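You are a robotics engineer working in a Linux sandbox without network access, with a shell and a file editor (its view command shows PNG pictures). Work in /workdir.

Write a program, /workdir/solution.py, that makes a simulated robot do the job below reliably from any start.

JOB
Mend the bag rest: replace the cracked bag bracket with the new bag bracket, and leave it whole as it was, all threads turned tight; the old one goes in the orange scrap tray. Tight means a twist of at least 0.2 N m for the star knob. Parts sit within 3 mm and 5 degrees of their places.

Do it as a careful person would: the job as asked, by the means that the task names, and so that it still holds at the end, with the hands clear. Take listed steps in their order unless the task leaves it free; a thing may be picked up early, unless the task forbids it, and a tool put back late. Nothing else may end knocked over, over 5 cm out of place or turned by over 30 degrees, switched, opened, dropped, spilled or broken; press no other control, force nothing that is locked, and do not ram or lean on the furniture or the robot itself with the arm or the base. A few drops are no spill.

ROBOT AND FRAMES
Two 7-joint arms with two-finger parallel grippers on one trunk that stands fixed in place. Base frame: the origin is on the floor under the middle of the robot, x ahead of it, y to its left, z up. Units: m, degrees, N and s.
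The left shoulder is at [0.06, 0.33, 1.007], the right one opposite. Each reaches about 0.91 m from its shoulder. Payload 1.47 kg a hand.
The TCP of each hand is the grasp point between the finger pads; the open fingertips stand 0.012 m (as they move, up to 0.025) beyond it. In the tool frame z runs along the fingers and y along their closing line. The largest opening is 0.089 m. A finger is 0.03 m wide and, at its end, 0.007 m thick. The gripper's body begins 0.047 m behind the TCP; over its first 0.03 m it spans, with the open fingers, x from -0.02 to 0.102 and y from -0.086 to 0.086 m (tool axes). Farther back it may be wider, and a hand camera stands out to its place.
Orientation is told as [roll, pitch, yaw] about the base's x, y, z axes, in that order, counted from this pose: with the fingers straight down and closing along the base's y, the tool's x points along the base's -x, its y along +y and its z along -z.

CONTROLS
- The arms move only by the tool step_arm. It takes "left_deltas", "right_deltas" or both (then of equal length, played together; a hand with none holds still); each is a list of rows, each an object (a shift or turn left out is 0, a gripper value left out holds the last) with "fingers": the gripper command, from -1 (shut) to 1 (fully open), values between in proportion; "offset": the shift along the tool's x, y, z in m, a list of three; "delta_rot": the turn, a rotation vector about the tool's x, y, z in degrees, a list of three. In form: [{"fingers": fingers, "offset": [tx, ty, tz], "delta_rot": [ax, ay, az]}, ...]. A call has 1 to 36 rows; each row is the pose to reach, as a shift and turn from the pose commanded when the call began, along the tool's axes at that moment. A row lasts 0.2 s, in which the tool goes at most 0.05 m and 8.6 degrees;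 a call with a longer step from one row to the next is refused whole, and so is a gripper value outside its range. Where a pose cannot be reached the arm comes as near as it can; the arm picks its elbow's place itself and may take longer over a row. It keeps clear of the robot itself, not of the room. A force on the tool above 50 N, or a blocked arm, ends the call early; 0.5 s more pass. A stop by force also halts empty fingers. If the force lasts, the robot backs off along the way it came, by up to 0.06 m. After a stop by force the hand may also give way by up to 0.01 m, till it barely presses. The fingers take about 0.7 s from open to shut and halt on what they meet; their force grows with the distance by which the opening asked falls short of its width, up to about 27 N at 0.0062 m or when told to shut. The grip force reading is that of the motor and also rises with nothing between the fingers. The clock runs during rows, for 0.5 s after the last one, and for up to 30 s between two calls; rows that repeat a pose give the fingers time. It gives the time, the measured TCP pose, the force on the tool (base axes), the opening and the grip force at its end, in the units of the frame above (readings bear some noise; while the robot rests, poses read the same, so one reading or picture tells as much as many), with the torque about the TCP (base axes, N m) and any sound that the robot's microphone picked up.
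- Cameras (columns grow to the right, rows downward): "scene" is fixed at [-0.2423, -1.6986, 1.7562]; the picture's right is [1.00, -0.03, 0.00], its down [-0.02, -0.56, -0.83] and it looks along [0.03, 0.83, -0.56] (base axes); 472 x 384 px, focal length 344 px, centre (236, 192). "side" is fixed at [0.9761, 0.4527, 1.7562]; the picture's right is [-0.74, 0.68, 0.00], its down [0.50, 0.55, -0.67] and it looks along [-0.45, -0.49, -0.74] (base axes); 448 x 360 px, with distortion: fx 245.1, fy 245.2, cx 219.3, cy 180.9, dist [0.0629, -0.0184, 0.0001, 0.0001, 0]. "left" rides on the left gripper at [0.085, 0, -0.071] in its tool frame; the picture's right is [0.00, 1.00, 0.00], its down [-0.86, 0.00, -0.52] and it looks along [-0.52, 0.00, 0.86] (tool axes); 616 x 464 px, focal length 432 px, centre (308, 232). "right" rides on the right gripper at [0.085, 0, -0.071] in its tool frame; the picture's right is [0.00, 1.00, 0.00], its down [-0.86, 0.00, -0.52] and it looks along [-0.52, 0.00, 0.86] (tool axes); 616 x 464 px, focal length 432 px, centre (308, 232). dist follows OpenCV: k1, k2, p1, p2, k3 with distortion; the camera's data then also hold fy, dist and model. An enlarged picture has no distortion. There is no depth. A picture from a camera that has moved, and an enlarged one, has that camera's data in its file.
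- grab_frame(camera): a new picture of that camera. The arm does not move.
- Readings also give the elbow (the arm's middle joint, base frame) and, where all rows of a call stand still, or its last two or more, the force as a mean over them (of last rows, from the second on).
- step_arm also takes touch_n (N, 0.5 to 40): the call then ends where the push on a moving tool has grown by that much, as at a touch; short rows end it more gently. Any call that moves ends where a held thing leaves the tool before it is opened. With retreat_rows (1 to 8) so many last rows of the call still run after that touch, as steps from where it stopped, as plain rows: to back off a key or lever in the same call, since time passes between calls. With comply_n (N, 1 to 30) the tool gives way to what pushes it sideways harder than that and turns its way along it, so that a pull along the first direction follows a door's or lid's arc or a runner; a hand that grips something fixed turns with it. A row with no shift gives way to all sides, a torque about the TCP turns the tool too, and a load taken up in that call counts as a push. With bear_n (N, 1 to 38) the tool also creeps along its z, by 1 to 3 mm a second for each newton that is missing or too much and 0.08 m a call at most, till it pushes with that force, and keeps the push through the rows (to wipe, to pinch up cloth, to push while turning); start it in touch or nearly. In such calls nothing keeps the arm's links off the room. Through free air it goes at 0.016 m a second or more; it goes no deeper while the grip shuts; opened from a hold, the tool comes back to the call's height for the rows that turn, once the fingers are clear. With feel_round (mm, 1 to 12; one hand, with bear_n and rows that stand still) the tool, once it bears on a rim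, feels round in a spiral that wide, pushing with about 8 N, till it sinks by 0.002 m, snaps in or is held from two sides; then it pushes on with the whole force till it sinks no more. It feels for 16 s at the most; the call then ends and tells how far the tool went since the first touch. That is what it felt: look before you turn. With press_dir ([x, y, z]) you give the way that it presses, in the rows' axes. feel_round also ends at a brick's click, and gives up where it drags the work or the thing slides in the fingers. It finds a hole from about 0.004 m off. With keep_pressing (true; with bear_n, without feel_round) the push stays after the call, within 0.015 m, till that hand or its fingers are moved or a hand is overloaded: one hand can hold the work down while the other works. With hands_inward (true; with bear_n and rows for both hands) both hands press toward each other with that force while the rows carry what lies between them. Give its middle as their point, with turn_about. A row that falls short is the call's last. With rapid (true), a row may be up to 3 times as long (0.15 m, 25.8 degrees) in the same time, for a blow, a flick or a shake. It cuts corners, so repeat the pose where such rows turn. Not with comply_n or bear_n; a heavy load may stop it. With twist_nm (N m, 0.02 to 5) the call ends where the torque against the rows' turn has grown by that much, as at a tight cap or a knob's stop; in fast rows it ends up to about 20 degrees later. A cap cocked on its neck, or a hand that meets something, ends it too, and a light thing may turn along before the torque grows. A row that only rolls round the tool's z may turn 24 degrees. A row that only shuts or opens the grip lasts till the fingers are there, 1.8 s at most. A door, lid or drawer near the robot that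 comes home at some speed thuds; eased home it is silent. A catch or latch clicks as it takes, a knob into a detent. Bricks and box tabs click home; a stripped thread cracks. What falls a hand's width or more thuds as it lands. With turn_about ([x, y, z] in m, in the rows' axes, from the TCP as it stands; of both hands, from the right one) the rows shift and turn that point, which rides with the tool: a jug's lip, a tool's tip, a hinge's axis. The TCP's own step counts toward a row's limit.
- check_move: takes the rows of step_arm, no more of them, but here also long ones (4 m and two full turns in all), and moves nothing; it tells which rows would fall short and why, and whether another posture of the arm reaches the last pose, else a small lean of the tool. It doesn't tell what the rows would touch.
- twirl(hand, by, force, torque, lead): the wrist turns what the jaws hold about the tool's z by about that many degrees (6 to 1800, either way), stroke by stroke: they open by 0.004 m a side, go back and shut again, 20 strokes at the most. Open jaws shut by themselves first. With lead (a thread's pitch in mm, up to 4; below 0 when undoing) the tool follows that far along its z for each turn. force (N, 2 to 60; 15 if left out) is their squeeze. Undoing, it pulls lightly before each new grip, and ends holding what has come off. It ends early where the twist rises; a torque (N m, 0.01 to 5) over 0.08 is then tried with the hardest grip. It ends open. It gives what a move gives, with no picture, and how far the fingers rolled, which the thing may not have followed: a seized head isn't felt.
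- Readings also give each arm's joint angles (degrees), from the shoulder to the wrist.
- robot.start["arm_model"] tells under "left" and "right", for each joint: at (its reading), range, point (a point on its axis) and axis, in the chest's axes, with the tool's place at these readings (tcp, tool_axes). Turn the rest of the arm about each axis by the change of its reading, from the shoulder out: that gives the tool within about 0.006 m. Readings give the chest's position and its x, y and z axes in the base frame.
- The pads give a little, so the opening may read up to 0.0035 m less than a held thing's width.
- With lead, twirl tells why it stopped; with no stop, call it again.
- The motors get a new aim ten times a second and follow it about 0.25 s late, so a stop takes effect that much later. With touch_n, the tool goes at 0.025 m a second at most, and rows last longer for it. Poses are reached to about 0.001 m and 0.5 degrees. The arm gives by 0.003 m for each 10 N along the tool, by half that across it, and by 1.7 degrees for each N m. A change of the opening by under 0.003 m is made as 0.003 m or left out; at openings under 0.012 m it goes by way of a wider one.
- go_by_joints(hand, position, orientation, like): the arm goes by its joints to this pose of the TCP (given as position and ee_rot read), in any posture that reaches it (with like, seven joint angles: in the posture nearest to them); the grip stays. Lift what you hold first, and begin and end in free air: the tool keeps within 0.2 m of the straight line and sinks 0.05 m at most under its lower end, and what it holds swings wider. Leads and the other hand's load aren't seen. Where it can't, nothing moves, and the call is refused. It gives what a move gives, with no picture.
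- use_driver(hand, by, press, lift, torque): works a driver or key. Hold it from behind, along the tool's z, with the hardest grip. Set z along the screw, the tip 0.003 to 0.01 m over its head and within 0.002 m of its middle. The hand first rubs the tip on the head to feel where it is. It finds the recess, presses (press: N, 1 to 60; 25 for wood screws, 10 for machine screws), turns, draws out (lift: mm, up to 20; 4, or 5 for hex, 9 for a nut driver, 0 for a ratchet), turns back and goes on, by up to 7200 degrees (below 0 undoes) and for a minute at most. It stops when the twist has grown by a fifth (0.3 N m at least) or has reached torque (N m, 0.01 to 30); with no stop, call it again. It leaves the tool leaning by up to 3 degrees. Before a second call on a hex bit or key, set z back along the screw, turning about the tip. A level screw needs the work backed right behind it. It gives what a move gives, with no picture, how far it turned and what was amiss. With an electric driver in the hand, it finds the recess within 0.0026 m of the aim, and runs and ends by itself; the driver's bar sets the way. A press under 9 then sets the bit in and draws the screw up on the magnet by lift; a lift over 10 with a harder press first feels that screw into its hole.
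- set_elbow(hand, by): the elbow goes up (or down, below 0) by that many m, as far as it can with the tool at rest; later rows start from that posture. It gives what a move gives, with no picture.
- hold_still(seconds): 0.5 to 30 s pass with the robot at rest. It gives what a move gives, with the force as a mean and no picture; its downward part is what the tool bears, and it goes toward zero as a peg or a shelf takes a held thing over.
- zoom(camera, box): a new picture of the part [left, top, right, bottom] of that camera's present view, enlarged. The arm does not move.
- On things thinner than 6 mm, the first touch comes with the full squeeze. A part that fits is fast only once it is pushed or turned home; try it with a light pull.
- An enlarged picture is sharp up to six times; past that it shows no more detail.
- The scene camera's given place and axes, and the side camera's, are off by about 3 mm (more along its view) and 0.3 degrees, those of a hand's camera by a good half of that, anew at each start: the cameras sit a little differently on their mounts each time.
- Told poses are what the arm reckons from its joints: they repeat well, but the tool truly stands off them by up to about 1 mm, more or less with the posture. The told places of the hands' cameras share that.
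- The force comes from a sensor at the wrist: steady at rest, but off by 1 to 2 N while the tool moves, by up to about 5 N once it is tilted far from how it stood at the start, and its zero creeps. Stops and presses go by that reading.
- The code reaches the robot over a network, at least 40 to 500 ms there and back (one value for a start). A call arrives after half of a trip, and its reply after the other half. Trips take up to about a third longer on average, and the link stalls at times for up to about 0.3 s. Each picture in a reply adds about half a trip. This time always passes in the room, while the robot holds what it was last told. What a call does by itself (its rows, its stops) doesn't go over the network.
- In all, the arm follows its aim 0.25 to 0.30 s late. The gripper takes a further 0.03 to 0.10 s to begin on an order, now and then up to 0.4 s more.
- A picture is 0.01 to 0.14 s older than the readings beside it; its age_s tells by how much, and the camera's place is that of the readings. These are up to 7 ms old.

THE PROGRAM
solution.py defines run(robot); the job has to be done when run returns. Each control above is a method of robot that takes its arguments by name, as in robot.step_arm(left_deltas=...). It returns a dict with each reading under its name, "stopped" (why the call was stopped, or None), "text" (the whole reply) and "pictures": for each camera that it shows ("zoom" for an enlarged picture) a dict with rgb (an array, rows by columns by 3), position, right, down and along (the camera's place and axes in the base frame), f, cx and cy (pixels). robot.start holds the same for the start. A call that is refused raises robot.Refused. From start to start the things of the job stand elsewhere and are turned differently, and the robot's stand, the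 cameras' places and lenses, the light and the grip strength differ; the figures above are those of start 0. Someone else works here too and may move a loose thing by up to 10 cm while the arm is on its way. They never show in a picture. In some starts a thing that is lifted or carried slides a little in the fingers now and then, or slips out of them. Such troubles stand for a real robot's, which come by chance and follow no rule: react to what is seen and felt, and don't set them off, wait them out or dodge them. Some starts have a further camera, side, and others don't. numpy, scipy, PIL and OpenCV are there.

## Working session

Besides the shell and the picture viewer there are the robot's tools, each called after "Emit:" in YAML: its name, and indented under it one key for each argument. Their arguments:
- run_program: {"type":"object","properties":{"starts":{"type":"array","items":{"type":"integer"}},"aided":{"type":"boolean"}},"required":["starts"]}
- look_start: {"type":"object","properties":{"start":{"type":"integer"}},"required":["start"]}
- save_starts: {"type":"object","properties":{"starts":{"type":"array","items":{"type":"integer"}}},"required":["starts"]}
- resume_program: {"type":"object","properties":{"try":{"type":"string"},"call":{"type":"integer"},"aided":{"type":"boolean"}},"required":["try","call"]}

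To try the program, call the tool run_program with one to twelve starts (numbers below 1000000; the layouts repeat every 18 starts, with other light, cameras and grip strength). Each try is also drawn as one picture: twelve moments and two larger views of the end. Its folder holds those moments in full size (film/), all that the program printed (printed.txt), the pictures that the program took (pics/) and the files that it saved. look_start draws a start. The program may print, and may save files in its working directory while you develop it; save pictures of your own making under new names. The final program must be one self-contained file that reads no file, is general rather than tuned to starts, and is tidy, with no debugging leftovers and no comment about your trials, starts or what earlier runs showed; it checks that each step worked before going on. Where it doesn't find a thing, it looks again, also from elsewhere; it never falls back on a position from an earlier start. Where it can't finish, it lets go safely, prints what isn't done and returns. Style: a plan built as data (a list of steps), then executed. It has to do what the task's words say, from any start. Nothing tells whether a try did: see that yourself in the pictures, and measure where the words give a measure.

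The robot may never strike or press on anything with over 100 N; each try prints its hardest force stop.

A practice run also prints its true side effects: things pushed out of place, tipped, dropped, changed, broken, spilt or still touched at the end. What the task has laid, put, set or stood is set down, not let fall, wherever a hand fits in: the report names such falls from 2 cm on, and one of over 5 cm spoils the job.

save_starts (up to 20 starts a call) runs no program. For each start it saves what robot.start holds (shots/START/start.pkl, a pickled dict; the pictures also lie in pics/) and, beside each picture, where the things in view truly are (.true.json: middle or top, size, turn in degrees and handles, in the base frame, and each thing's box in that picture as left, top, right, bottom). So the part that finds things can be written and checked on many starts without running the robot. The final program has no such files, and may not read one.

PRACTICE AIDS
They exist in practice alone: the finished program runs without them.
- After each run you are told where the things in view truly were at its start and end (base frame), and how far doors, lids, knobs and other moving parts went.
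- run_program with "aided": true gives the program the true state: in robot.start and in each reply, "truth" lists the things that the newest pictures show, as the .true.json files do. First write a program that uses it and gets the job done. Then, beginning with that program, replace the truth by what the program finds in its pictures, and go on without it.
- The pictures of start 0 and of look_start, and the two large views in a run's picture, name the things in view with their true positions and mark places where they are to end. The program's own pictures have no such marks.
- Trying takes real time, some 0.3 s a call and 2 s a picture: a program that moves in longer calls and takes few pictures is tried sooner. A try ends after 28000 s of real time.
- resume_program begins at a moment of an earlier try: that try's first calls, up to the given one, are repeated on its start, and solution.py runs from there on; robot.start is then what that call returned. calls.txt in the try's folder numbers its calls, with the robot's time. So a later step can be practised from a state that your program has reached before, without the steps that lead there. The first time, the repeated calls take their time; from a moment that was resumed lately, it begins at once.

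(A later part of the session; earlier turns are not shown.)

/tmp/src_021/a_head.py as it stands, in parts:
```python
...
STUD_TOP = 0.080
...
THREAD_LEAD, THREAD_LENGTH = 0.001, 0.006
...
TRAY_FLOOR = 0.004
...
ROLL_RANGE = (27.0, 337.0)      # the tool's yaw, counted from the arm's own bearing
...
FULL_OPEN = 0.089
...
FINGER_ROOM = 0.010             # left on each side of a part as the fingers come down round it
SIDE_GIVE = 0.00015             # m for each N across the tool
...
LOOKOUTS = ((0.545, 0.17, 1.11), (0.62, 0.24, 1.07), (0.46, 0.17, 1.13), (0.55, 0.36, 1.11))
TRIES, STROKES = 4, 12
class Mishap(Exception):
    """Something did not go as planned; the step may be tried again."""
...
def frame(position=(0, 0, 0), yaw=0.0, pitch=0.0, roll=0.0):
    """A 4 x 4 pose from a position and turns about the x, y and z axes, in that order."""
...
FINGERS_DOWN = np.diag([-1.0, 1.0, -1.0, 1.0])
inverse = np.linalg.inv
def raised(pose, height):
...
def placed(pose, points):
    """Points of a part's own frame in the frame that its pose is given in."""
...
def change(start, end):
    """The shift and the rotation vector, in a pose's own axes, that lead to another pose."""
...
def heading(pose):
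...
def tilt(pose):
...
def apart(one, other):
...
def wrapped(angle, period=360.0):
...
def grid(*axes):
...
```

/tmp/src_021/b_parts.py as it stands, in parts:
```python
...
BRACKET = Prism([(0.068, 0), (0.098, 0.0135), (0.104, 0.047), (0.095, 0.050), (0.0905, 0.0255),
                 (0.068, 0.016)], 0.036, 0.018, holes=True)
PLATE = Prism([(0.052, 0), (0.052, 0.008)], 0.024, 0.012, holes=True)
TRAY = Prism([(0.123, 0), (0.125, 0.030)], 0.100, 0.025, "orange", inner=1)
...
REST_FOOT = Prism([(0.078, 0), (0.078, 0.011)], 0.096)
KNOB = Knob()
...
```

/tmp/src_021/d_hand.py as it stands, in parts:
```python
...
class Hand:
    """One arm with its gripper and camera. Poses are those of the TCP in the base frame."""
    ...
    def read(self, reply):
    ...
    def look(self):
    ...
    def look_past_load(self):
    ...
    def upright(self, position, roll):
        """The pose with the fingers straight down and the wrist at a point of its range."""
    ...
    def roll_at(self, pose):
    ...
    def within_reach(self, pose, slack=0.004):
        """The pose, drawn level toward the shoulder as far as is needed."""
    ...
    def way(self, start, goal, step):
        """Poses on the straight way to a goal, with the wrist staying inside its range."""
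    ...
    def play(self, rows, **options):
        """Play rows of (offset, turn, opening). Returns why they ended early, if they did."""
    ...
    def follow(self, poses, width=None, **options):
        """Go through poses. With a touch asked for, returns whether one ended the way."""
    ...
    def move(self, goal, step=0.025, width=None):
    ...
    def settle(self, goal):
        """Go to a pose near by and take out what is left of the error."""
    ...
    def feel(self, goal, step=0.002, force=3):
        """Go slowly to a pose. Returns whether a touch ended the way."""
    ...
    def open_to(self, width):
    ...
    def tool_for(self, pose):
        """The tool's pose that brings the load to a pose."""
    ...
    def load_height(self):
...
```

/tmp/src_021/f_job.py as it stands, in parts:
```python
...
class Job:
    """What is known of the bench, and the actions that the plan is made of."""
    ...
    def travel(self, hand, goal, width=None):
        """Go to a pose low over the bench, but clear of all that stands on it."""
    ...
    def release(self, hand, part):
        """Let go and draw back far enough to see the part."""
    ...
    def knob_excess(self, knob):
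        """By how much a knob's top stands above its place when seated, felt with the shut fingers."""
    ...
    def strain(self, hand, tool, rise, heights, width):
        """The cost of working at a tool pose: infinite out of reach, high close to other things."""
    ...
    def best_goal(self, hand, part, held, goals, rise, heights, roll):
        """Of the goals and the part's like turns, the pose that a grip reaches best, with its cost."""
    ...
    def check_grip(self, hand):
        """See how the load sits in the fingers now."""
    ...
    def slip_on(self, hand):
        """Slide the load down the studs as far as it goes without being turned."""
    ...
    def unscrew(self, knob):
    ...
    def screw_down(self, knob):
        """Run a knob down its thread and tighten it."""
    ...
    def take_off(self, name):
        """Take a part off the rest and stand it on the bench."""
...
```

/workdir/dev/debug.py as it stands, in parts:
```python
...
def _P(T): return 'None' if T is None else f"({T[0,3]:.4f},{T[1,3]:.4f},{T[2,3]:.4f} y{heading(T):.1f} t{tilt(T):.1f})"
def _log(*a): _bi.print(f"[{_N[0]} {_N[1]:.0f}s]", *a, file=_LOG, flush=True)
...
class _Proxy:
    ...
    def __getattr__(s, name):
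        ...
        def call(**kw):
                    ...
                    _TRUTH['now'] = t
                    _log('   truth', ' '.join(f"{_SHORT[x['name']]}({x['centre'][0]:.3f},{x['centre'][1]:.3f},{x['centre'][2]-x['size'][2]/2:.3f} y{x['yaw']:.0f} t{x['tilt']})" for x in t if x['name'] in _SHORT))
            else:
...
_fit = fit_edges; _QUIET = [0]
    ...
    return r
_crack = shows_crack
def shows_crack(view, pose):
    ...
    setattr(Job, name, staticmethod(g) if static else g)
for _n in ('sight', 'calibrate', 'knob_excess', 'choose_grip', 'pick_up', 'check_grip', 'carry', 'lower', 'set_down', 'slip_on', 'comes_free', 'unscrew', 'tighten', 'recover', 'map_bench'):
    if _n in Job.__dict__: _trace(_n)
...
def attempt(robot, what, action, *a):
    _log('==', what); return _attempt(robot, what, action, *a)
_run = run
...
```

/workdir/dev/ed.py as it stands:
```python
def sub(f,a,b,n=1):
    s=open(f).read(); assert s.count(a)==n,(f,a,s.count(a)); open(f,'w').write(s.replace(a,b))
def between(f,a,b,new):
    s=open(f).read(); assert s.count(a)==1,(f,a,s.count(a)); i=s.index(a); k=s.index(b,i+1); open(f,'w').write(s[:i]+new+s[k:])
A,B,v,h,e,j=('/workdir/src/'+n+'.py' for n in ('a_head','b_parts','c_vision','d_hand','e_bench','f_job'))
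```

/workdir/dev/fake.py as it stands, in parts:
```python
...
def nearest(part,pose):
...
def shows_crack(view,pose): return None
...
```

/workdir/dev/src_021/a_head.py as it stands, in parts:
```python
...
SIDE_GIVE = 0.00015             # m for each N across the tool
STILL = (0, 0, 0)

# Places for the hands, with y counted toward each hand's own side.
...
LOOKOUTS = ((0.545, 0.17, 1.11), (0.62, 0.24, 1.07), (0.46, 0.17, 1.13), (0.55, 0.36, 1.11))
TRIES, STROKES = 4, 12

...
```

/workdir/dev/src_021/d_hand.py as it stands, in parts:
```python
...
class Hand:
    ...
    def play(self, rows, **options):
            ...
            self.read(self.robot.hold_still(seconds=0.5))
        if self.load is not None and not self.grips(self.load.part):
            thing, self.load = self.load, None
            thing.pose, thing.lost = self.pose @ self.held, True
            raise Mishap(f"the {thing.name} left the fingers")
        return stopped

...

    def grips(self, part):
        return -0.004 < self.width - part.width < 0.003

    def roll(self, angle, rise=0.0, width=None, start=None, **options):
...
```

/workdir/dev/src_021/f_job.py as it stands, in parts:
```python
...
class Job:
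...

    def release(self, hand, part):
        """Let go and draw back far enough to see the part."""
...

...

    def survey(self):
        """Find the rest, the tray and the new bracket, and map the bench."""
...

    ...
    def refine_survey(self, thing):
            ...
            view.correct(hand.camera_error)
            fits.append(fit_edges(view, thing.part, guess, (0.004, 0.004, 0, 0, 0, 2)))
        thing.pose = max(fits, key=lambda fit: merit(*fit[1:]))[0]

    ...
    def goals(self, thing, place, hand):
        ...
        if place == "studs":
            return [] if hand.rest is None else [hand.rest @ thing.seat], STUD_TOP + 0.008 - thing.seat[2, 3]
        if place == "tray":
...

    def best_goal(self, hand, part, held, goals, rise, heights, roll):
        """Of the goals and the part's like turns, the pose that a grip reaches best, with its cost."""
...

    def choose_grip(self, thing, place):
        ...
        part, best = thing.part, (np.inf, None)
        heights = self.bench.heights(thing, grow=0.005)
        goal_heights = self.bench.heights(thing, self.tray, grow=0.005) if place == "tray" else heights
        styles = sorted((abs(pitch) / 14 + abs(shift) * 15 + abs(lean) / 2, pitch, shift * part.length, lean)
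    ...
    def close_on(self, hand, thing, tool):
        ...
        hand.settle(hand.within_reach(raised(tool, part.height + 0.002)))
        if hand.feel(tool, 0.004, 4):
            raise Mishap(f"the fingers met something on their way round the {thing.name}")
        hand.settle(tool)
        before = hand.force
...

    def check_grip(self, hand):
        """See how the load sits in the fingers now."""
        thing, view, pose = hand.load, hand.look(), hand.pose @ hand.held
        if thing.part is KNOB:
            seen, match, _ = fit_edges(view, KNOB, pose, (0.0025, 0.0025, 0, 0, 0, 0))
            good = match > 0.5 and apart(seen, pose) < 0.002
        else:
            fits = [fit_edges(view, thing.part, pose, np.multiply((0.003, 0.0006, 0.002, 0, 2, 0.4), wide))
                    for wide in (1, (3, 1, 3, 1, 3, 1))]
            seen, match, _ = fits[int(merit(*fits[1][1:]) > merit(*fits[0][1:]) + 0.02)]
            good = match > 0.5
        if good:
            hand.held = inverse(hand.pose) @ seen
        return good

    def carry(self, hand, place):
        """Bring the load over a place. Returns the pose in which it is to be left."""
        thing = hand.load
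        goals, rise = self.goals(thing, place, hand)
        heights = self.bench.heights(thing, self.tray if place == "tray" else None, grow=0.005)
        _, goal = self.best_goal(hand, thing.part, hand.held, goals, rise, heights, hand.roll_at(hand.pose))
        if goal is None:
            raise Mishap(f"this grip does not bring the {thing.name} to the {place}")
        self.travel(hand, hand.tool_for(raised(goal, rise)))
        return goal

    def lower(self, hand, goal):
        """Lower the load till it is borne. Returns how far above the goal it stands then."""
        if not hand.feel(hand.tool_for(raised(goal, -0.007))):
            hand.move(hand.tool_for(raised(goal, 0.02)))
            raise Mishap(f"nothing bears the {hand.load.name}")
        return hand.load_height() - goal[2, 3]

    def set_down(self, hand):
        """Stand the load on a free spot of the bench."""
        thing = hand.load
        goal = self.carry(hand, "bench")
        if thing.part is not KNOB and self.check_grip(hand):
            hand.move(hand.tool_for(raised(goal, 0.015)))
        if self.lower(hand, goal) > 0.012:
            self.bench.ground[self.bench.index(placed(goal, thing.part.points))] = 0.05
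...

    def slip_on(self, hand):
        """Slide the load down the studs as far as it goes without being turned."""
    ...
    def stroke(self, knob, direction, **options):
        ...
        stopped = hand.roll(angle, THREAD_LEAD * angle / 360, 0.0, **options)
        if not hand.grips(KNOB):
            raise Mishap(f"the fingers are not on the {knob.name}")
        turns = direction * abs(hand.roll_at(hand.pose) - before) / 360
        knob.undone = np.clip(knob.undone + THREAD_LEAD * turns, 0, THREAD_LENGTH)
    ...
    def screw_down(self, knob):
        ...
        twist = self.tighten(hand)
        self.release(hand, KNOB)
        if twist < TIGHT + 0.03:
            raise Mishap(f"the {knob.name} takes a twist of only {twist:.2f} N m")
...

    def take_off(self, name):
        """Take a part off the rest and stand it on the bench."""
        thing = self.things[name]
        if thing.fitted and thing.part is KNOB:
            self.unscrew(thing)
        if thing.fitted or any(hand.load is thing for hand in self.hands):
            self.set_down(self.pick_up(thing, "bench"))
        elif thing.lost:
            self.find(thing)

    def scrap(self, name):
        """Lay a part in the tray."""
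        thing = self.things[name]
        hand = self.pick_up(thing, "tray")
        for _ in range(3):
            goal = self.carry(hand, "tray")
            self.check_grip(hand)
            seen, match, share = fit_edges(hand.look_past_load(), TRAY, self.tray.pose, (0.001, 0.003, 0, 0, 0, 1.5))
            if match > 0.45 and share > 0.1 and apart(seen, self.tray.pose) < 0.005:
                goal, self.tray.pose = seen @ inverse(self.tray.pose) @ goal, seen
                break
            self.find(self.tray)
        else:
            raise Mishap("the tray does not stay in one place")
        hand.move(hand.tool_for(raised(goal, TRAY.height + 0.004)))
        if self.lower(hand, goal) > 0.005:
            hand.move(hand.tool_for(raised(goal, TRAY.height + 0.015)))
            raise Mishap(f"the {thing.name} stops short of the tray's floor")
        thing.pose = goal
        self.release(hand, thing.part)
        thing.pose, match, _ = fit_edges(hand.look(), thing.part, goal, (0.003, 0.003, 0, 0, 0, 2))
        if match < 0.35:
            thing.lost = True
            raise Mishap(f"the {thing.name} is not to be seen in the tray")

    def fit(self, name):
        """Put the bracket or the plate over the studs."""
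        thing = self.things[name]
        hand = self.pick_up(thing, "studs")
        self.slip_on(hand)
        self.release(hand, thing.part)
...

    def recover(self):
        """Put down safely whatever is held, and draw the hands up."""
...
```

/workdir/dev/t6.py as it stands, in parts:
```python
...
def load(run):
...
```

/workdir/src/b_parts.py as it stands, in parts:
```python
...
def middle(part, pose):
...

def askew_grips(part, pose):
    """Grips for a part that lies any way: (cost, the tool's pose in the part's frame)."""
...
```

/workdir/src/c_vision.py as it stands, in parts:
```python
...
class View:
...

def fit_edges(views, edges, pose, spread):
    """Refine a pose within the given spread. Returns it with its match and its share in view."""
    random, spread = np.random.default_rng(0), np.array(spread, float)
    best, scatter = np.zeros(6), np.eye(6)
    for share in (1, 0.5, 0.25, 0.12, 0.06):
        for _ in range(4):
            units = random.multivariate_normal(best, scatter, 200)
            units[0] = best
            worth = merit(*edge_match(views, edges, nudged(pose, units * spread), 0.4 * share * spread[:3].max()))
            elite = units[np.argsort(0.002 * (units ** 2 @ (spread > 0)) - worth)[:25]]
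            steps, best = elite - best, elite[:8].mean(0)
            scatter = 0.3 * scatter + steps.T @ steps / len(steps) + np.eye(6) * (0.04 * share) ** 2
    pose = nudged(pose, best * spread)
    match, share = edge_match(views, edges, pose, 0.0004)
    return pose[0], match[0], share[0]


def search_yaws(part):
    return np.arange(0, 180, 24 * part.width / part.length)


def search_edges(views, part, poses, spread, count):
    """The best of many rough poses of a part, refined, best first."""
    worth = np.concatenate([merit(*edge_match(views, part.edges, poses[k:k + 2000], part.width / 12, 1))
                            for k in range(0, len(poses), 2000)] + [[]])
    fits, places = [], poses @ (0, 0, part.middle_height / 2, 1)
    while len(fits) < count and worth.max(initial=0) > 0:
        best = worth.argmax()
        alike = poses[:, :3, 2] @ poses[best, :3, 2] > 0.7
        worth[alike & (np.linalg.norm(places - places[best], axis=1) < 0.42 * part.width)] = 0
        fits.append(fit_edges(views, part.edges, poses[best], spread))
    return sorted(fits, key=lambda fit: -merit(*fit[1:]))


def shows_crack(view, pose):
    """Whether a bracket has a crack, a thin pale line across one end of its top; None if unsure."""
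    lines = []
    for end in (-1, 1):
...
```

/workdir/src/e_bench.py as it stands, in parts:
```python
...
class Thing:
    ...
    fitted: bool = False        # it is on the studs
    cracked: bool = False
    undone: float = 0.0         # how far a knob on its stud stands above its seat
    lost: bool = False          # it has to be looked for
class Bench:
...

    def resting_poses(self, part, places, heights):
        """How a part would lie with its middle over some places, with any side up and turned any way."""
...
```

```bash
cd /workdir && echo seat/tray/bench post-release matches; for r in runs/021_start* runs/017_start*; do grep -A8 "< slip_on" $r/debug.txt | grep -E "fit (BRACKET|PLATE)" | sed -E 's/.*fit (.).* m([0-9.]+) s([0-9.]+).*/\1\2/' | tr '\n' ' '; done; echo; for r in runs/021_start* runs/017_start*; do grep -B1 "== fit the new" $r/debug.txt | grep -E "fit (BRACKET|PLATE)" | sed -E 's/.*fit (.).* m([0-9.]+) s([0-9.]+).*/\1\2/' | tr '\n' ' '; done
```

```text
seat/tray/bench post-release matches
B0.49 P0.69 B0.52 P0.64 B0.54 P0.76 B0.50 P0.68 B0.57 P0.72 B0.53 P0.68 B0.51 P0.70 B0.54 P0.73 B0.53 P0.69 B0.52 P0.69 B0.55 P0.70 B0.52 P0.68 B0.59 P0.72 B0.56 P0.73 B0.57 P0.70 B0.50 P0.69 B0.52 P0.68 
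B0.60 B0.57 B0.56 B0.55 B0.61 B0.58 B0.60 B0.53 B0.57 B0.54 B0.58 B0.53 B0.53 B0.57 B0.56 B0.54 B0.58 
```

```bash
cd /workdir && python - <<'E'
exec(open('dev/ed.py').read())
sub(A,'''TRIES, STROKES = 4, 12''','''TRIES, STROKES = 5, 12''')
sub(A,'''STILL = (0, 0, 0)
''','''MAX_LEAN = 55                   # of the tool, to stand a toppled part up again
STILL = (0, 0, 0)
''')
sub(h,'''        if self.load is not None and not self.grips(self.load.part):''','''        if self.load is not None and not self.grips(self.load.part, self.held):''')
sub(h,'''    def grips(self, part):
        return -0.004 < self.width - part.width < 0.003
''','''    def grips(self, part, held=FINGERS_DOWN):
        return -0.004 < self.width - gripped_width(part, held) < 0.003
''')
sub(h,'''            thing.pose, thing.lost = self.pose @ self.held, True
''','''            thing.pose, thing.fitted, thing.lost = self.pose @ self.held, False, True
''')
sub(e,'''    cracked: bool = False
''','''    askew: bool = False         # it lies neither on the studs nor upright on the bench
    cracked: bool = False
''')

between(j,'    def release(self','    def survey','''    def release(self, hand):
        """Let go and draw back far enough to see what was held."""
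        hand.open_to(hand.width + 0.011)
        clear, back = (hand.within_reach(hand.aim @ frame((0, 0, -way)), 0) for way in (0.022, 0.075))
        hand.follow(hand.way(hand.aim, clear, 0.012) + hand.way(clear, back, 0.025))

    # Finding things

    def free_eyes(self):
        """The hands that may go looking: only the one with a load, if there is one."""
        return [hand for hand in self.hands if hand.load is not None] or self.hands

    def lookouts(self):
        """Views of the whole bench from one place after another, each with its hand."""
        for (x, y, z), hand in itertools.product(LOOKOUTS, self.free_eyes()):
            over = frame((x, self.middle + hand.sign * y, z)) @ FINGERS_DOWN
            if not 0 < hand.roll_at(over) < ROLL_RANGE[1]:
                over = hand.upright(over[:3, 3], 5)
            self.travel(hand, hand.within_reach(over, 0.02), FULL_OPEN)
            yield hand, hand.look_past_load()

    def look_round(self, pose):
        """Views of a place from four sides."""
        hand = min(self.free_eyes(), key=lambda hand: np.linalg.norm(hand.shoulder - pose[:3, 3]))
        for roll in (30, 130, 230, 330):
            over = hand.upright((*pose[:2, 3], self.bench.top + 0.22), roll) @ frame((0.04, 0, 0))
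            self.travel(hand, hand.within_reach(over, 0.015), FULL_OPEN)
            yield hand.look_past_load()

    def sight(self, thing, view):
        """The pose of a thing that stands upright on the bench, if this view shows it."""
        part, top = thing.part, self.rest[2, 3]
        others = [t for t in self.things.values() if t is not thing and t.pose is not None and not t.lost]
        if part is KNOB:
            poses = [pose for pose in upright_knobs(view, top) if apart(pose, thing.pose) < 0.35
                     and all(apart(pose, other.pose) > 0.015 for other in others)]
            return min(poses, key=lambda pose: apart(pose, thing.pose), default=None)

        def is_it(pose, match, share):
            mixed_up = part is BRACKET and shows_crack(view, pose) == (not thing.cracked)
            return match > 0.5 and share > 0.5 and not mixed_up

        if thing.pose is not None:
            guess = frame((*thing.pose[:2, 3], top), heading(thing.pose))
            fit = fit_edges([view], part.edges, guess, (0.004, 0.004, 0, 0, 0, 3))
            if fit[1] > 0.52 and is_it(*fit):
                return fit[0]
        step = part.width / 6
        places = self.rest[:3, 3] + grid(np.arange(-0.2, 0.25, step), np.arange(-0.55, 0.55, step), [0])
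        places = places[view.under(may_show(view, part, self.rest), places + (0, 0, part.middle_height)) > 0]
        for pose, other in [(self.rest, REST_FOOT)] + [(t.pose, t.part) for t in others] * (part is not TRAY):
            places = places[~covers(other, pose, places)]
        if thing.pose is not None:
            places = places[np.linalg.norm(places[:, :2] - thing.pose[:2, 3], axis=1) < 0.22]
        poses = np.repeat([frame(yaw=yaw) for yaw in search_yaws(part)], len(places), 0)
        poses[:, :3, 3] = np.tile(places, (len(search_yaws(part)), 1))
        fits = search_edges([view], part, poses, (step, 0.7 * step, 0, 0, 0, 3), 6)
        return next((pose for k, (pose, *quality) in enumerate(fits) if is_it(pose, *quality)
                     and not any(covers(part, better, pose[:3, 3]) for better, *_ in fits[:k])), None)

    def sight_fallen(self, thing, views):
        """The pose of a thing that may lie any way near its last place, if these views show it."""
        part, bench, step = thing.part, self.bench, thing.part.width / 6
        heights = bench.heights(thing, clutter=False, studs=False)
        places = grid(*[np.arange(-0.14, 0.14, step)] * 2, [0])
        places = places[np.linalg.norm(places, axis=1) < 0.14] + (*thing.pose[:2, 3], bench.top)
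        middles = places + np.outer(heights[bench.index(places)] + part.middle_height, (0, 0, 1))
        places = places[sum(view.under(may_show(view, part, self.rest), middles) * 1 for view in views) > 1]
        poses = bench.resting_poses(part, places, heights)
        perched = bench.resting_poses(part, places, bench.heights(thing, grow=0.005, clutter=False))
        poses = np.concatenate([poses, perched[perched[:, 2, 3] > np.maximum(poses[:, 2, 3], bench.top + 0.04) + 0.004]])
        for pose, match, share in search_edges(views, part, poses, (step, step, step, 12, 4, 3), 10):
            if match > 0.4 and share > 0.2 and bench.clearance(heights, middle(part, pose)[None]) > -0.002:
                return pose
        return None

    def sightings(self, thing, view):
        """One try after another to see a thing, first near its last place, then from afar."""
        if view is not None:
            yield self.sight(thing, view)
        if thing is not self.tray:
            yield self.sight_fallen(thing, list(self.look_round(thing.pose)))
        for _, view in self.lookouts():
            yield self.sight(thing, view)

    def find(self, thing, view=None):
        """Bring up to date where a thing is, and whether it stands on the bench or on the studs."""
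        thing.lost = True
        pose = next((pose for pose in self.sightings(thing, view) if pose is not None), None)
        if pose is None:
            raise Mishap(f"the {thing.name} is not to be seen")
        pose = min((pose @ frame(yaw=turn) for turn in thing.part.turns), key=lambda p: -p[:3, 0] @ thing.pose[:3, 0])
        level = frame((*pose[:2, 3], self.bench.top), heading(pose))
        thing.fitted = thing.seat is not None and self.is_seated(thing, pose)
        if thing.fitted:
            pose = self.rest @ thing.seat
        elif tilt(pose) < 6 and apart(pose, level) < 0.005 and (
                thing is self.tray or not covers(TRAY, self.tray.pose, pose[:3, 3])):
            pose = level
        thing.pose, thing.askew, thing.lost = pose, not thing.fitted and pose is not level, False

    def is_seated(self, thing, pose):
        off = inverse(self.rest @ thing.seat) @ pose
        if thing.part is KNOB:
            return np.hypot(*off[:2, 3]) < 0.004 and abs(off[2, 3]) < THREAD_LENGTH + 0.003 and tilt(off) < 15
        return apart(off, np.eye(4)) < 0.004 and tilt(off) < 4 and abs(wrapped(heading(off), 180)) < 4

    def known(self, name):
        """The thing of that name, looked for first if it was lost."""
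        if self.things[name].lost:
            self.find(self.things[name])
        return self.things[name]

''')
sub(j,'fit_edges(view, thing.part, guess, (0.004, 0.004, 0, 0, 0, 2))','fit_edges([view], thing.part.edges, guess, (0.004, 0.004, 0, 0, 0, 2))')

between(j,'    def best_goal(','    def check_grip','''    def best_goal(self, hand, thing, held, place, goals, rise, heights, roll):
        """Of the goals and the part's like turns, the pose that a grip reaches best, with its cost."""
        best, stance = (np.inf, None), slant(thing.part, held, 0 if place == "tray" else MAX_LEAN)
        width = gripped_width(thing.part, held) + 2 * FINGER_ROOM
        for (rank, goal), turn in itertools.product(enumerate(goals), thing.part.turns):
            if 0.1 * rank < best[0]:
                pose = goal @ frame(yaw=turn) @ stance
                tool = pose @ inverse(held)
                cost = self.strain(hand, tool, rise, heights, width) + 0.1 * rank + abs(hand.roll_at(tool) - roll) / 400
                cost += 0.5 * (place == "studs" and thing.part is PLATE and turn != 0)
                best = min(best, (cost, pose), key=lambda option: option[0])
        return best

    def pose_for(self, hand, thing):
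        return hand.rest @ thing.seat if thing.fitted else thing.pose

    def choose_grip(self, thing, place):
        """The hand and grip that serve both to take a thing and to leave it at a place, if any do."""
        part, best = thing.part, (np.inf, None)
        heights = self.bench.heights(thing, grow=0.005)
        goal_heights = self.bench.heights(thing, self.tray, grow=0.005) if place == "tray" else heights
        grips = askew_grips(part, thing.pose) if thing.askew else level_grips(part, place == "bench" and not thing.fitted)
        grips = sorted(grips, key=lambda option: option[0])
        for hand in self.hands:
            if hand.rest is None and (thing.fitted or place == "studs"):
                continue
            goals, rise = self.goals(thing, place, hand)
            for cost, grip in grips:
                cost += 0.3 * (hand is not self.fitter)
                tool, held = self.pose_for(hand, thing) @ grip, inverse(grip)
                if cost < best[0]:
                    cost += abs(hand.roll_at(tool) - 180) / 400 + self.strain(
                        hand, tool, self.bench.lift(thing, thing.pose), heights, gripped_width(part, held) + 2 * FINGER_ROOM)
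                if cost < best[0]:
                    cost += self.best_goal(hand, thing, held, place, goals, rise, goal_heights, hand.roll_at(tool))[0]
                    best = min(best, (cost, (hand, grip)), key=lambda option: option[0])
        return best[1]

    # Taking and leaving

    def holder(self, thing):
        return next((hand for hand in self.hands if hand.load is thing), None)

    def pick_up(self, thing, place):
        """Take a thing with a grip that will serve at a place. Returns the hand that has it."""
        if self.holder(thing):
            return self.holder(thing)
        for _ in range(2 * TRIES):
            choice = None if thing.askew and place == "studs" else self.choose_grip(thing, place)
            if choice is None and place != "bench" and not thing.fitted:
                self.set_down(self.pick_up(thing, "bench"))
                continue
            if choice is None:
                raise Mishap(f"the {thing.name} is out of reach")
            hand, grip = choice
            pose, opening = self.pose_for(hand, thing), gripped_width(thing.part, inverse(grip)) + 2 * FINGER_ROOM
            hover = hand.within_reach(pose @ grip @ frame((0, 0, -0.05 - 0.18 * thing.part.length)), 0.008)
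            self.travel(hand, hover, opening)
            if not thing.fitted and not thing.askew:
                self.find(thing, hand.look())
            step = change(pose, self.pose_for(hand, thing))
            if np.linalg.norm(step[:3]) < 0.008 and np.linalg.norm(step[3:]) < (30 if thing.part is KNOB else 5):
                if apart(hand.pose, hover) < 0.01:
                    self.close_on(hand, thing, grip)
                    self.lift_off(hand)
                    return hand
        raise Mishap(f"the {thing.name} does not stay in one place")

    def close_on(self, hand, thing, grip):
        """Bring the open fingers down round a thing and shut them on it."""
        pose, thing.lost = self.pose_for(hand, thing), True
        tool = pose @ grip
        before = hand.within_reach(tool @ frame((0, 0, -thing.part.height - 0.002)))
        hand.move(before)
        hand.settle(before)
        if hand.feel(tool, 0.004, 4):
            raise Mishap(f"the fingers met something on their way round the {thing.name}")
        hand.settle(tool)
        force = hand.force
        hand.play([(STILL, STILL, 0.0)])
        if not hand.grips(thing.part, inverse(grip)):
            raise Mishap(f"the fingers shut to {hand.width:.3f} m, not on the {thing.name}")
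        push = (hand.force - force) * (1, 1, 0)
        if np.linalg.norm(push) > 4:
            hand.move(frame(push * SIDE_GIVE) @ hand.pose)
        hand.load, hand.held, thing.lost = thing, inverse(hand.pose) @ pose, False
        hand.held[1, 3] = inverse(grip)[1, 3]

    def lift_off(self, hand):
        """Draw the load straight up, clear of the studs or whatever else is round it."""
        thing = hand.load
        height = hand.load_height() + self.bench.lift(thing, hand.pose @ hand.held)
        for _ in range(4):
            before = hand.force
            goal = raised(hand.pose, height - hand.load_height())
            if not hand.feel(goal, 0.005, 12) or apart(hand.pose, goal) < 0.003:
                thing.fitted = False
                return
            hand.move(frame((hand.force - before) * (1, 1, 0) * SIDE_GIVE - (0, 0, 0.002)) @ hand.pose)
        raise Mishap(f"the {thing.name} sticks")

''')
between(j,'    def check_grip','    def slip_on','''    def check_grip(self, hand):
        """See how the load sits in the fingers now. Returns whether that could be told."""
        part, views, pose = hand.load.part, [hand.look()], hand.pose @ hand.held
        if part is KNOB:
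            seen, match, _ = fit_edges(views, KNOB.hole, pose, (0.0025, 0.0025, 0, 0, 0, 0))
            good = match > 0.5 and apart(seen, pose) < 0.003
        else:
            fits = [fit_edges(views, part.edges, pose, np.multiply((0.003, 0.0006, 0.002, 0, 2, 0.4), wide))
                    for wide in (1, (3, 1, 3, 1, 3, 1))]
            seen, match, _ = fits[int(merit(*fits[1][1:]) > merit(*fits[0][1:]) + 0.02)]
            good = match > 0.5
        if good:
            hand.held = inverse(hand.pose) @ seen
        return good

    def carry(self, hand, place):
        """Bring the load over a place. Returns the pose in which it is to be left."""
        thing = hand.load
        goals, rise = self.goals(thing, place, hand)
        heights = self.bench.heights(thing, self.tray if place == "tray" else None, grow=0.005)
        _, goal = self.best_goal(hand, thing, hand.held, place, goals, rise, heights, hand.roll_at(hand.pose))
        if goal is None:
            raise Mishap(f"this grip does not bring the {thing.name} to the {place}")
        self.travel(hand, hand.tool_for(raised(goal, rise)))
        return goal

    def lower(self, hand, goal):
        """Lower the load till it is borne. Returns how far above the goal it stands then."""
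        if not hand.feel(hand.tool_for(raised(goal, -0.012))):
            hand.move(hand.tool_for(raised(goal, 0.02)))
            raise Mishap(f"nothing bears the {hand.load.name}")
        if hand.load_height() - goal[2, 3] > 0.003 and hand.load.part is not KNOB:
            self.check_grip(hand)
        return hand.load_height() - goal[2, 3]

    def leave(self, hand, goal):
        """Let go of the load and see that it stays as it was put."""
        thing = hand.load
        thing.pose, thing.askew = goal, False
        self.release(hand)
        seen, match, _ = fit_edges([hand.look()], thing.part.edges, goal, (0.003, 0.003, 0, 0, 0, 2))
        if match < 0.42 or tilt(goal) > 1 or thing.fitted and apart(seen, goal) > 0.004:
            self.find(thing)
        elif not thing.fitted:
            thing.pose = seen

    def set_down(self, hand):
        """Stand the load on a free spot of the bench."""
        thing = hand.load
        goal = self.carry(hand, "bench")
        if thing.part is not KNOB and self.check_grip(hand):
            hand.move(hand.tool_for(raised(goal, 0.015)))
        if self.lower(hand, goal) > 0.012:
            self.bench.ground[self.bench.index(placed(goal, thing.part.points))] = 0.05
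            hand.move(hand.tool_for(raised(goal, 0.04)))
            raise Mishap(f"something is in the way of the {thing.name}")
        self.leave(hand, goal)

''')
sub(j,'''            return [] if hand.rest is None else [hand.rest @ thing.seat], STUD_TOP + 0.008 - thing.seat[2, 3]''','''            return [hand.rest @ thing.seat], STUD_TOP + 0.008 - thing.seat[2, 3]''')
sub(j,'''        self.release(hand, KNOB)
        if twist''','''        self.release(hand)
        if twist''')
sub(j,'''        if not hand.grips(KNOB):
            raise''','''        if not hand.grips(KNOB):
            knob.lost = True
            raise''')
sub(j,'''        if hand.feel(tool, 0.004, 4):
            raise Mishap(f"the fingers met something on their way round the {knob.name}")''','''        if hand.feel(tool, 0.004, 4):
            knob.lost = True
            raise Mishap(f"the fingers met something on their way round the {knob.name}")''')
between(j,'    def take_off','    def recover','''    def take_off(self, name):
        """Take a part off the rest and stand it on the bench."""
        thing = self.known(name)
        if thing.fitted and thing.part is KNOB:
            self.unscrew(thing)
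        for _ in range(TRIES):
            if not (thing.fitted or thing.askew or self.holder(thing)):
                return
            self.set_down(self.pick_up(thing, "bench"))
        raise Mishap(f"the {thing.name} does not stand on the bench")

    def lies_in_tray(self, thing):
        points = placed(thing.pose, thing.part.points)
        return (covers(TRAY, self.tray.pose, points).all() and abs(thing.pose[2, 0]) < 0.1
                and points[:, 2].min() < self.bench.top + TRAY_FLOOR + 0.006)

    def scrap(self, name):
        """Lay a part in the tray."""
        thing = self.known(name)
        if self.lies_in_tray(thing) and not self.holder(thing):
            return
        hand = self.pick_up(thing, "tray")
        for _ in range(3):
            goal = self.carry(hand, "tray")
            self.check_grip(hand)
            seen, match, share = fit_edges(
                [hand.look_past_load()], TRAY.edges, self.tray.pose, (0.001, 0.003, 0, 0, 0, 1.5))
            if match > 0.45 and share > 0.1 and apart(seen, self.tray.pose) < 0.005:
                goal, self.tray.pose = seen @ inverse(self.tray.pose) @ goal, seen
                break
            self.find(self.tray)
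        else:
            raise Mishap("the tray does not stay in one place")
        hand.move(hand.tool_for(raised(goal, TRAY.height + 0.004)))
        if self.lower(hand, goal) > 0.008:
            hand.move(hand.tool_for(raised(goal, TRAY.height + 0.015)))
            raise Mishap(f"the {thing.name} stops short of the tray's floor")
        self.leave(hand, goal)
        if not self.lies_in_tray(thing):
            raise Mishap(f"the {thing.name} does not lie in the tray")

    def fit(self, name):
        """Put the bracket or the plate over the studs."""
        thing = self.known(name)
        if not thing.fitted:
            hand = self.pick_up(thing, "studs")
            self.slip_on(hand)
            self.leave(hand, thing.pose)
        if not thing.fitted:
            raise Mishap(f"the {thing.name} is not on its seat")

    def screw_on(self, name):
        """Put a knob on its stud, turn it tight and feel that it is seated."""
        knob = self.known(name)
        if not knob.fitted:
            hand = self.pick_up(knob, "studs")
            knob.undone = THREAD_LENGTH
            self.slip_on(hand)
            self.release(hand)
        self.screw_down(knob)
        excess = self.knob_excess(knob)
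        if abs(excess) > 0.002:
            raise Mishap(f"the {knob.name} is tight {excess:.4f} m above its seat")

''')
sub(e,'''    def resting_poses(''','''    def lift(self, thing, pose):
        """How far a thing has to rise from a pose to be clear of what is round it."""
        heights = self.heights(thing, grow=0.005, clutter=False)
        return max(0.015, 0.006 - self.clearance(heights, placed(pose, thing.part.points)))

    def resting_poses(''')
sub(B,'''def askew_grips(''','''def level_grips(part, may_lean):
    """Grips for a part that stands upright: (cost, the tool's pose in the part's frame)."""
    for turn, pitch, shift, lean in itertools.product(
            part.turns, (0, 10, -10, 20, 30), (0, 0.07, -0.07, 0.14, -0.14, 0.22, -0.22)[:1 if part is KNOB else None],
            (0, 4, -4, 7, -7, 10, -10) if may_lean else (0,)):
        yield (abs(pitch) / 14 + 15 * abs(shift) + abs(lean) / 2,
               frame(yaw=turn) @ grip_pose(part, pitch, shift * part.length, lean))


def askew_grips(''')
sub(j,'''        heights = self.bench.heights(thing, grow=0.005)
        goal_heights =''','''        heights, lift = self.bench.heights(thing, grow=0.005), self.bench.lift(thing, thing.pose)
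        goal_heights =''')
sub(j,'hand, tool, self.bench.lift(thing, thing.pose), heights,','hand, tool, lift, heights,')
E
grep -n "release(\|unknown\|\.cracked" src/*.py; cat dev/fake.py | head -120
```

```text
src/f_job.py:50:    def release(self, hand):
src/f_job.py:89:            mixed_up = part is BRACKET and shows_crack(view, pose) == (not thing.cracked)
src/f_job.py:421:        self.release(hand)
src/f_job.py:526:        self.release(hand)
src/f_job.py:600:            self.release(hand)
import sys,pickle,json,glob,time,traceback
exec(open('/workdir/clean.py').read())
class Refused(Exception): pass
class Fake:
    Refused=Refused
    def __init__(s,n,move=None):
        s.start=pickle.load(open(f'/workdir/shots/{n}/start.pkl','rb')); s.t=0; s.calls=0; s.minslack=1; s.log=[]
        T={}
        for f in glob.glob(f'/workdir/shots/{n}/pics/*.true.json'):
            for t in json.load(open(f))['things']: T[t['name']]=t
        c=T['clamp plate']['centre']; s.rest=frame((c[0],c[1],0.74),90)
        nb=T['new bag bracket']; tr=T.get('orange scrap tray') or dict(centre=T['scrap'].get('centre',T['scrap'].get('top')),yaw=-6)
        s.obj={'k0':[KNOB,s.rest@frame((-.034,0,.066))],'k1':[KNOB,s.rest@frame((.034,0,.066))],'pl':[PLATE,s.rest@frame((0,0,.058))],'old':[BRACKET,s.rest@frame((0,0,.042))],'new':[BRACKET,frame((*nb['centre'][:2],.74),nb['yaw'])],'tray':[TRAY,frame((*tr['centre'][:2],.74),tr['yaw'])]}
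        s.H={h:Hand(s,h) for h in('left','right')}; s.held={}; s.turn={'k0':0,'k1':0}; s.on={'k0':True,'k1':True}; s.tw=0
    def reply(s,stopped=None):
        r={'stopped':stopped,'t':s.t,'text':''}
        for h,H in s.H.items():
            r[h+'_position']=H.pose[:3,3].round(4).tolist(); r[h+'_ee_rot']=Rotation.from_matrix((H.pose@FINGERS_DOWN)[:3,:3]).as_euler('xyz',degrees=True).round(1).tolist()
            r[h+'_ft_force']=[0,0,0]; r[h+'_torque']=[0,0,s.tw]; r[h+'_gripper_width']=H.width; r[h+'_joint angles']=[0,50,0,0,0,0,0]
        return r
    def set_elbow(s,hand,by): return s.reply()
    def hold_still(s,seconds): s.t+=seconds; return s.reply()
    def grab_frame(s,camera):
        s.t+=.3; p=dict(s.start['pictures'][camera]); C=s.H[camera].pose@MOUNT
        for k,name in enumerate(('right','down','along','position')): p[name]=C[:3,k]
        p['rgb']=p['rgb']*0
        return {'pictures':{camera:p}}
    def step_arm(s,left_deltas=None,right_deltas=None,**o):
        h='left' if left_deltas else 'right'; H=s.H[h]; rows=left_deltas or right_deltas; P0=H.pose; s.calls+=1; s.t+=.7
        assert 1<=len(rows)<=36
        for r in rows:
            P=nudged(P0,[*r['offset'],*r['delta_rot']])[0]; d=inverse(H.pose)@P; rv=Rotation.from_matrix(d[:3,:3]).as_rotvec(degrees=True)
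            assert np.linalg.norm(d[:3,3])<.05,'step'
            assert np.linalg.norm(rv)<8.6 or (np.linalg.norm(rv[:2])<.01 and abs(rv[2])<=24),('turn',rv)
            s.minslack=min(s.minslack,H.slack(P)); s.t+=.2
            assert -8<H.roll_at(P)<345,('roll',H.roll_at(P))
            if 'fingers' in r:
                w=(r['fingers']+1)/2*.089
                if w>.01 : 
                    if h in s.held: s.log.append(f"put {s.held[h][0]} {np.round(s.obj[s.held[h][0]][1][:3,3],3)}") if not s.on.get(s.held[h][0]) else 0
                    s.held.pop(h,None); H.width=w; s.tw=0
                elif h not in s.held:
                    H.width=0
                    tip=placed(P,(0,0,.022))
                    for n,(part,T) in s.obj.items():
                        l=placed(inverse(T),tip)
                        if n!='tray' and abs(l[0])<part.length/3 and abs(l[1])<.008 and 0<l[2]<part.middle_height+.001:
                            held=inverse(P)@T
                            if part is not KNOB:
                                ex=held[:3,0]*(1,0,1); ex/=np.linalg.norm(ex); ey=np.array([0,np.sign(held[1,1]),0]); held[:3,:3]=np.column_stack([ex,ey,np.cross(ex,ey)]); held[1,3]=0
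                                s.log.append(f"{h[0]} {n} rpy{np.round(s.reply()[h+'_ee_rot'])} off{l[0]:.3f}")
                            s.held[h]=(n,held); H.width=part.width-.0005
            if h in s.held:
                n,held=s.held[h]; part=s.obj[n][0]; T=P@held
                if s.on.get(n):
                    s.turn[n]-=rv[2]
                    if s.turn[n]<0:
                        s.turn[n]=0; s.tw+=.1
                        if 'twist_nm' in o: return s.reply('twist')
                    if s.turn[n]>2160 and d[2,3]<-.001: s.on[n]=False
                    elif 'touch_n' in o and d[2,3]<-.001: return s.reply('touch')
                l=placed(inverse(s.rest),T[:3,3]); sup=0
                if abs(l[1])<.002 and abs(l[0])<.04: sup={'k0':.072,'k1':.072,'pl':.058}.get(n,.042)
                elif n=='old' and apart(T,s.obj['tray'][1])<.03: sup=.004
                if 'touch_n' in o and d[2,3]>0 and l[2]<sup-.0005:
                    if part is KNOB and sup>0: s.on[n]=True; s.turn[n]=2100
                    return s.reply('touch')
                s.obj[n][1]=T
            elif H.width==0 and 'touch_n' in o and P[2,3]<.824+.0253: return s.reply('touch')
            H.pose=P
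            # collisions of the hand or the load with the other parts
            pts=placed(P,hand_points(H.width))
            if h in s.held and 'touch_n' not in o and not s.on.get(s.held[h][0]): pts=np.concatenate([pts,placed(s.obj[s.held[h][0]][1],s.obj[s.held[h][0]][0].points)])
            if pts[:,2].min()<.7385: s.log.append(f'TABLE {pts[:,2].min():.4f}')
            for n,(part,T) in list(s.obj.items())+[('bar',(REST_BAR,s.rest)),('foot',(REST_FOOT,s.rest))]:
                if h in s.held and n==s.held[h][0] or n=='tray' and h=='x': continue
                l=placed(inverse(T),pts); top=np.interp(abs(l[:,0]),(0,.068,.0905,.095),(.016,.016,.0255,.05)) if part is BRACKET else part.height
                m=(abs(l[:,0])<part.length/2-.001)&(abs(l[:,1])<part.width/2-.0015)&(l[:,2]>0)&(l[:,2]<top-.002)
                if part is KNOB: m&=np.hypot(l[:,0],l[:,1])<.012
                if n=='tray': m&=(abs(l[:,1])>.046)|(abs(l[:,0])>.12)
                if m.any(): s.log.append(f'HIT {n}')
        return s.reply()
MOUNT=np.eye(4); MOUNT[:3]=np.column_stack([(0,1,0),(-.8555,0,-.5178),(-.5178,0,.8555),(0.085,0,-0.071)])
def nearest(part,pose):
    T=min((T for p,T in F.obj.values() if p is part),key=lambda T:apart(T,pose))
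    return min((T@frame(yaw=t) for t in part.turns),key=lambda T:-np.trace(T[:3,:3].T@pose[:3,:3]))
def fit_edges(view,part,pose,spread): T=nearest(part,pose); return T,(.8 if apart(T,pose)<.015 else .2),1
def search_edges(view,part,centres): return [(F.obj['tray' if part is TRAY else 'new'][1],.8,1)]
def shows_crack(view,pose): return None
def sight_rest(view): return F.rest
def upright_knobs(view,height): return [T for p,T in F.obj.values() if p is KNOB and abs(T[2,3]-height)<.005]
_bb=bare_bench
def bare_bench(view,rest):
    if view.raw.any(): return _bb(view,rest)
    px=grid(np.arange(464),np.arange(616))[:,::-1]; P=view.cast(px,.74)-F.rest[:3,3]
    return ((P[:,0]>-.18)&(P[:,0]<.156)&(P[:,1]>-.31)&(P[:,1]<.3)).reshape(464,616)&(view.clear>0)
for n in map(int,sys.argv[1:]):
    F=Fake(n); t=time.time(); print('==',n)
    try: run(F)
    except Exception: print(traceback.format_exc()[-1200:])
    print(f'   sim {F.t:.0f}s calls {F.calls} cpu {time.time()-t:.0f} minslack {F.minslack:.4f}','; '.join(k for k,_ in itertools.groupby(F.log)))
```

```bash
cd /workdir && cat build.sh && python - <<'E'
exec(open('dev/ed.py').read())
D='/workdir/dev/debug.py'
between(D,'def fit_edges(view','_crack = shows_crack','''def fit_edges(views, edges, pose, spread):
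    r = _fit(views, edges, pose, spread)
    name = {id(KNOB.hole): 'HOLE', id(KNOB.edges): 'KNOB', id(PLATE.edges): 'PLATE', id(BRACKET.edges): 'BRACKET', id(TRAY.edges): 'TRAY'}[id(edges)]
    if not _QUIET[0]:
        _FITS.append((getattr(views[0], 'n', 0), name, pose, spread, r))
        d = inverse(pose) @ r[0]
        _log('   fit', name, _P(r[0]), f"m{r[1]:.2f} s{r[2]:.2f} d", np.round(d[:3, 3] * 1e3, 1), np.round(Rotation.from_matrix(d[:3, :3]).as_rotvec(degrees=True), 1))
    return r
_search = search_edges
def search_edges(views, part, poses, spread, count):
    _QUIET[0] = 1; t = _time.process_time(); r = _search(views, part, poses, spread, count); _QUIET[0] = 0
    _log('   search', len(views), len(poses), f"{_time.process_time()-t:.1f}s", [f"{_P(p)} m{m:.2f} s{s:.2f}" for p, m, s in r[:3]])
    return r
_HUNTS = []
_fallen = Job.sight_fallen
def _fallen2(self, thing, views):
    b = self.bench
    h = dict(name=thing.name, ns=[v.n for v in views], rest=self.rest, poses={t.name: t.pose for t in self.things.values()}, ground=b.ground, corner=b.corner, front=b.front, truth=_TRUTH.get('now'))
    h['found'] = r = _fallen(self, thing, views)
    _HUNTS.append(h); _pk.dump(_HUNTS, open('hunts.pkl', 'wb'))
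    return r
Job.sight_fallen = _fallen2
_DROPS = 0
_follow = Hand.follow; _DROPPED = {}; _RNG = []
def _follow2(self, poses, width=None, **o):
    if not _RNG: _RNG.append(np.random.default_rng(int(abs(self.robot.start['right_position'][0] * 1e4 + self.robot.start['left_position'][1] * 1e7))))
    if _DROPS and self.load is not None and not o and len(poses) > 6:
        key = self.load.name, _STEP[0]
        if _DROPPED.get(key, 0) < 1 and _RNG[0].random() < _DROPS:
            _DROPPED[key] = _DROPPED.get(key, 0) + 1
            k = min(len(poses) - 3, int(_RNG[0].exponential(3.5)) + 2)
            _log('INDUCED DROP', key, k, len(poses))
            self.play([(*np.split(change(self.aim, p), 2), None if i < k else self.width + 0.012) for i, p in enumerate(poses[:k + 2])])
    return _follow(self, poses, width, **o)
Hand.follow = _follow2
_STEP = ['']
''')
sub(D,"    _log('==', what); return","    if what != 'let go safely': _STEP[0] = what\n    _log('==', what); return")
sub(D,"{x['centre'][2]-x['size'][2]/2:.3f} y","{x['centre'][2]-(x['size'][2]/2 if x['tilt'] < 4 else 0):.3f} y")
sub(D,"for _n in ('sight', ","for _n in ('sight', 'sight_fallen', 'leave', ")
F='/workdir/dev/fake.py'
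between(F,'def fit_edges','def shows_crack','''def fit_edges(views,edges,pose,spread):
    part=next(p for p in (KNOB,PLATE,BRACKET,TRAY) if edges in (p.edges,getattr(p,'hole',None)))
    T=nearest(part,pose); return T,(.8 if apart(T,pose)<.015 else .2),1
def search_edges(views,part,poses,spread,count): return [(F.obj['tray' if part is TRAY else 'new'][1],.8,1)]
''')
E
cat > build.sh <<'E'
#!/bin/bash
cd /workdir
cat src/a_head.py src/b_parts.py src/c_vision.py src/d_hand.py src/e_bench.py src/f_job.py > clean.py
if [ "$1" = clean ]; then cp clean.py solution.py; else cat clean.py dev/debug.py > solution.py; fi
if [ "$1" = drops ]; then sed -i "s/^_DROPS = 0/_DROPS = ${2:-0.7}/" solution.py; fi
wc -l clean.py
E
./build.sh && python dev/fake.py 0 1 4 15 17 2>&1 | cut -c1-700
```

```text
#!/bin/sh
cd /workdir; cat src/[a-f]_*.py > clean.py
if [ "$1" = clean ]; then cp clean.py solution.py; else cat clean.py dev/debug.py > solution.py; fi
python -m pyflakes clean.py 2>/dev/null; python -c "import ast;ast.parse(open('/workdir/solution.py').read())"; wc -l clean.py
1441 clean.py
== 0
Done: the new bracket is fitted, both knobs are tight and the cracked bracket is in the tray.
   sim 498s calls 182 cpu 2 minslack 0.0003 put k0 [0.582 0.027 0.741]; put k1 [ 0.583 -0.043  0.74 ]; l pl rpy[ 0.  0. 90.] off-0.000; put pl [ 0.593 -0.112  0.74 ]; l old rpy[ 0.  0. 90.] off0.000; put old [0.676 0.224 0.744]; r new rpy[   0.   10. -167.] off0.004; put new [0.68  0.025 0.782]; l pl rpy[ -0.  -0. 180.] off-0.000; put pl [0.68  0.025 0.798]
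== 1
Done: the new bracket is fitted, both knobs are tight and the cracked bracket is in the tray.
   sim 444s calls 170 cpu 2 minslack 0.0000 put k0 [ 0.632 -0.123  0.741]; put k1 [ 0.633 -0.193  0.741]; r pl rpy[ -0. -10.  90.] off0.004; put pl [ 0.643 -0.262  0.741]; r old rpy[  0.  20. -90.] off0.008; put old [0.71  0.066 0.745]; r new rpy[  0.  10. 168.] off-0.004; put new [ 0.73  -0.125  0.782]; r pl rpy[ -0. -10. 180.] off0.004; put pl [ 0.73  -0.125  0.798]
== 4
Done: the new bracket is fitted, both knobs are tight and the cracked bracket is in the tray.
   sim 479s calls 181 cpu 2 minslack 0.0150 put k0 [ 0.622 -0.223  0.741]; put k1 [ 0.733 -0.252  0.741]; r pl rpy[  0.   0. -90.] off-0.000; put pl [ 0.643 -0.292  0.741]; r old rpy[  0.  20. -90.] off0.008; put old [0.662 0.114 0.745]; r new rpy[ -0.  -0. -80.] off-0.000; put new [ 0.68  -0.075  0.782]; r pl rpy[  0.  -0. 180.] off-0.000; put pl [ 0.68  -0.075  0.798]
== 15
Done: the new bracket is fitted, both knobs are tight and the cracked bracket is in the tray.
   sim 496s calls 184 cpu 3 minslack 0.0003 put k0 [0.582 0.027 0.741]; put k1 [ 0.583 -0.043  0.74 ]; l pl rpy[ 0.  0. 90.] off-0.000; put pl [0.573 0.108 0.74 ]; l old rpy[ 0.  0. 90.] off-0.000; put old [0.68  0.228 0.744]; r new rpy[   0.   30. -101.] off0.018; put new [0.68  0.025 0.782]; l pl rpy[  -0.    0. -120.] off-0.000; put pl [0.68  0.025 0.798]
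== 17
Done: the new bracket is fitted, both knobs are tight and the cracked bracket is in the tray.
   sim 503s calls 190 cpu 3 minslack 0.0003 put k0 [ 0.583 -0.022  0.74 ]; put k1 [ 0.582 -0.092  0.74 ]; r pl rpy[  0.   0. -90.] off0.000; put pl [ 0.612 -0.193  0.74 ]; l old rpy[ 0. 10. 90.] off-0.004; put old [0.684 0.187 0.744]; r new rpy[ 10.  10. -86.] off0.004; TABLE 0.7371; put new [ 0.732 -0.202  0.74 ]; r new rpy[   0.    0. -120.] off-0.000; put new [ 0.68  -0.025  0.782]; r pl rpy[ -0.   0. -90.] off-0.000; put pl [ 0.68  -0.025  0.798]
```

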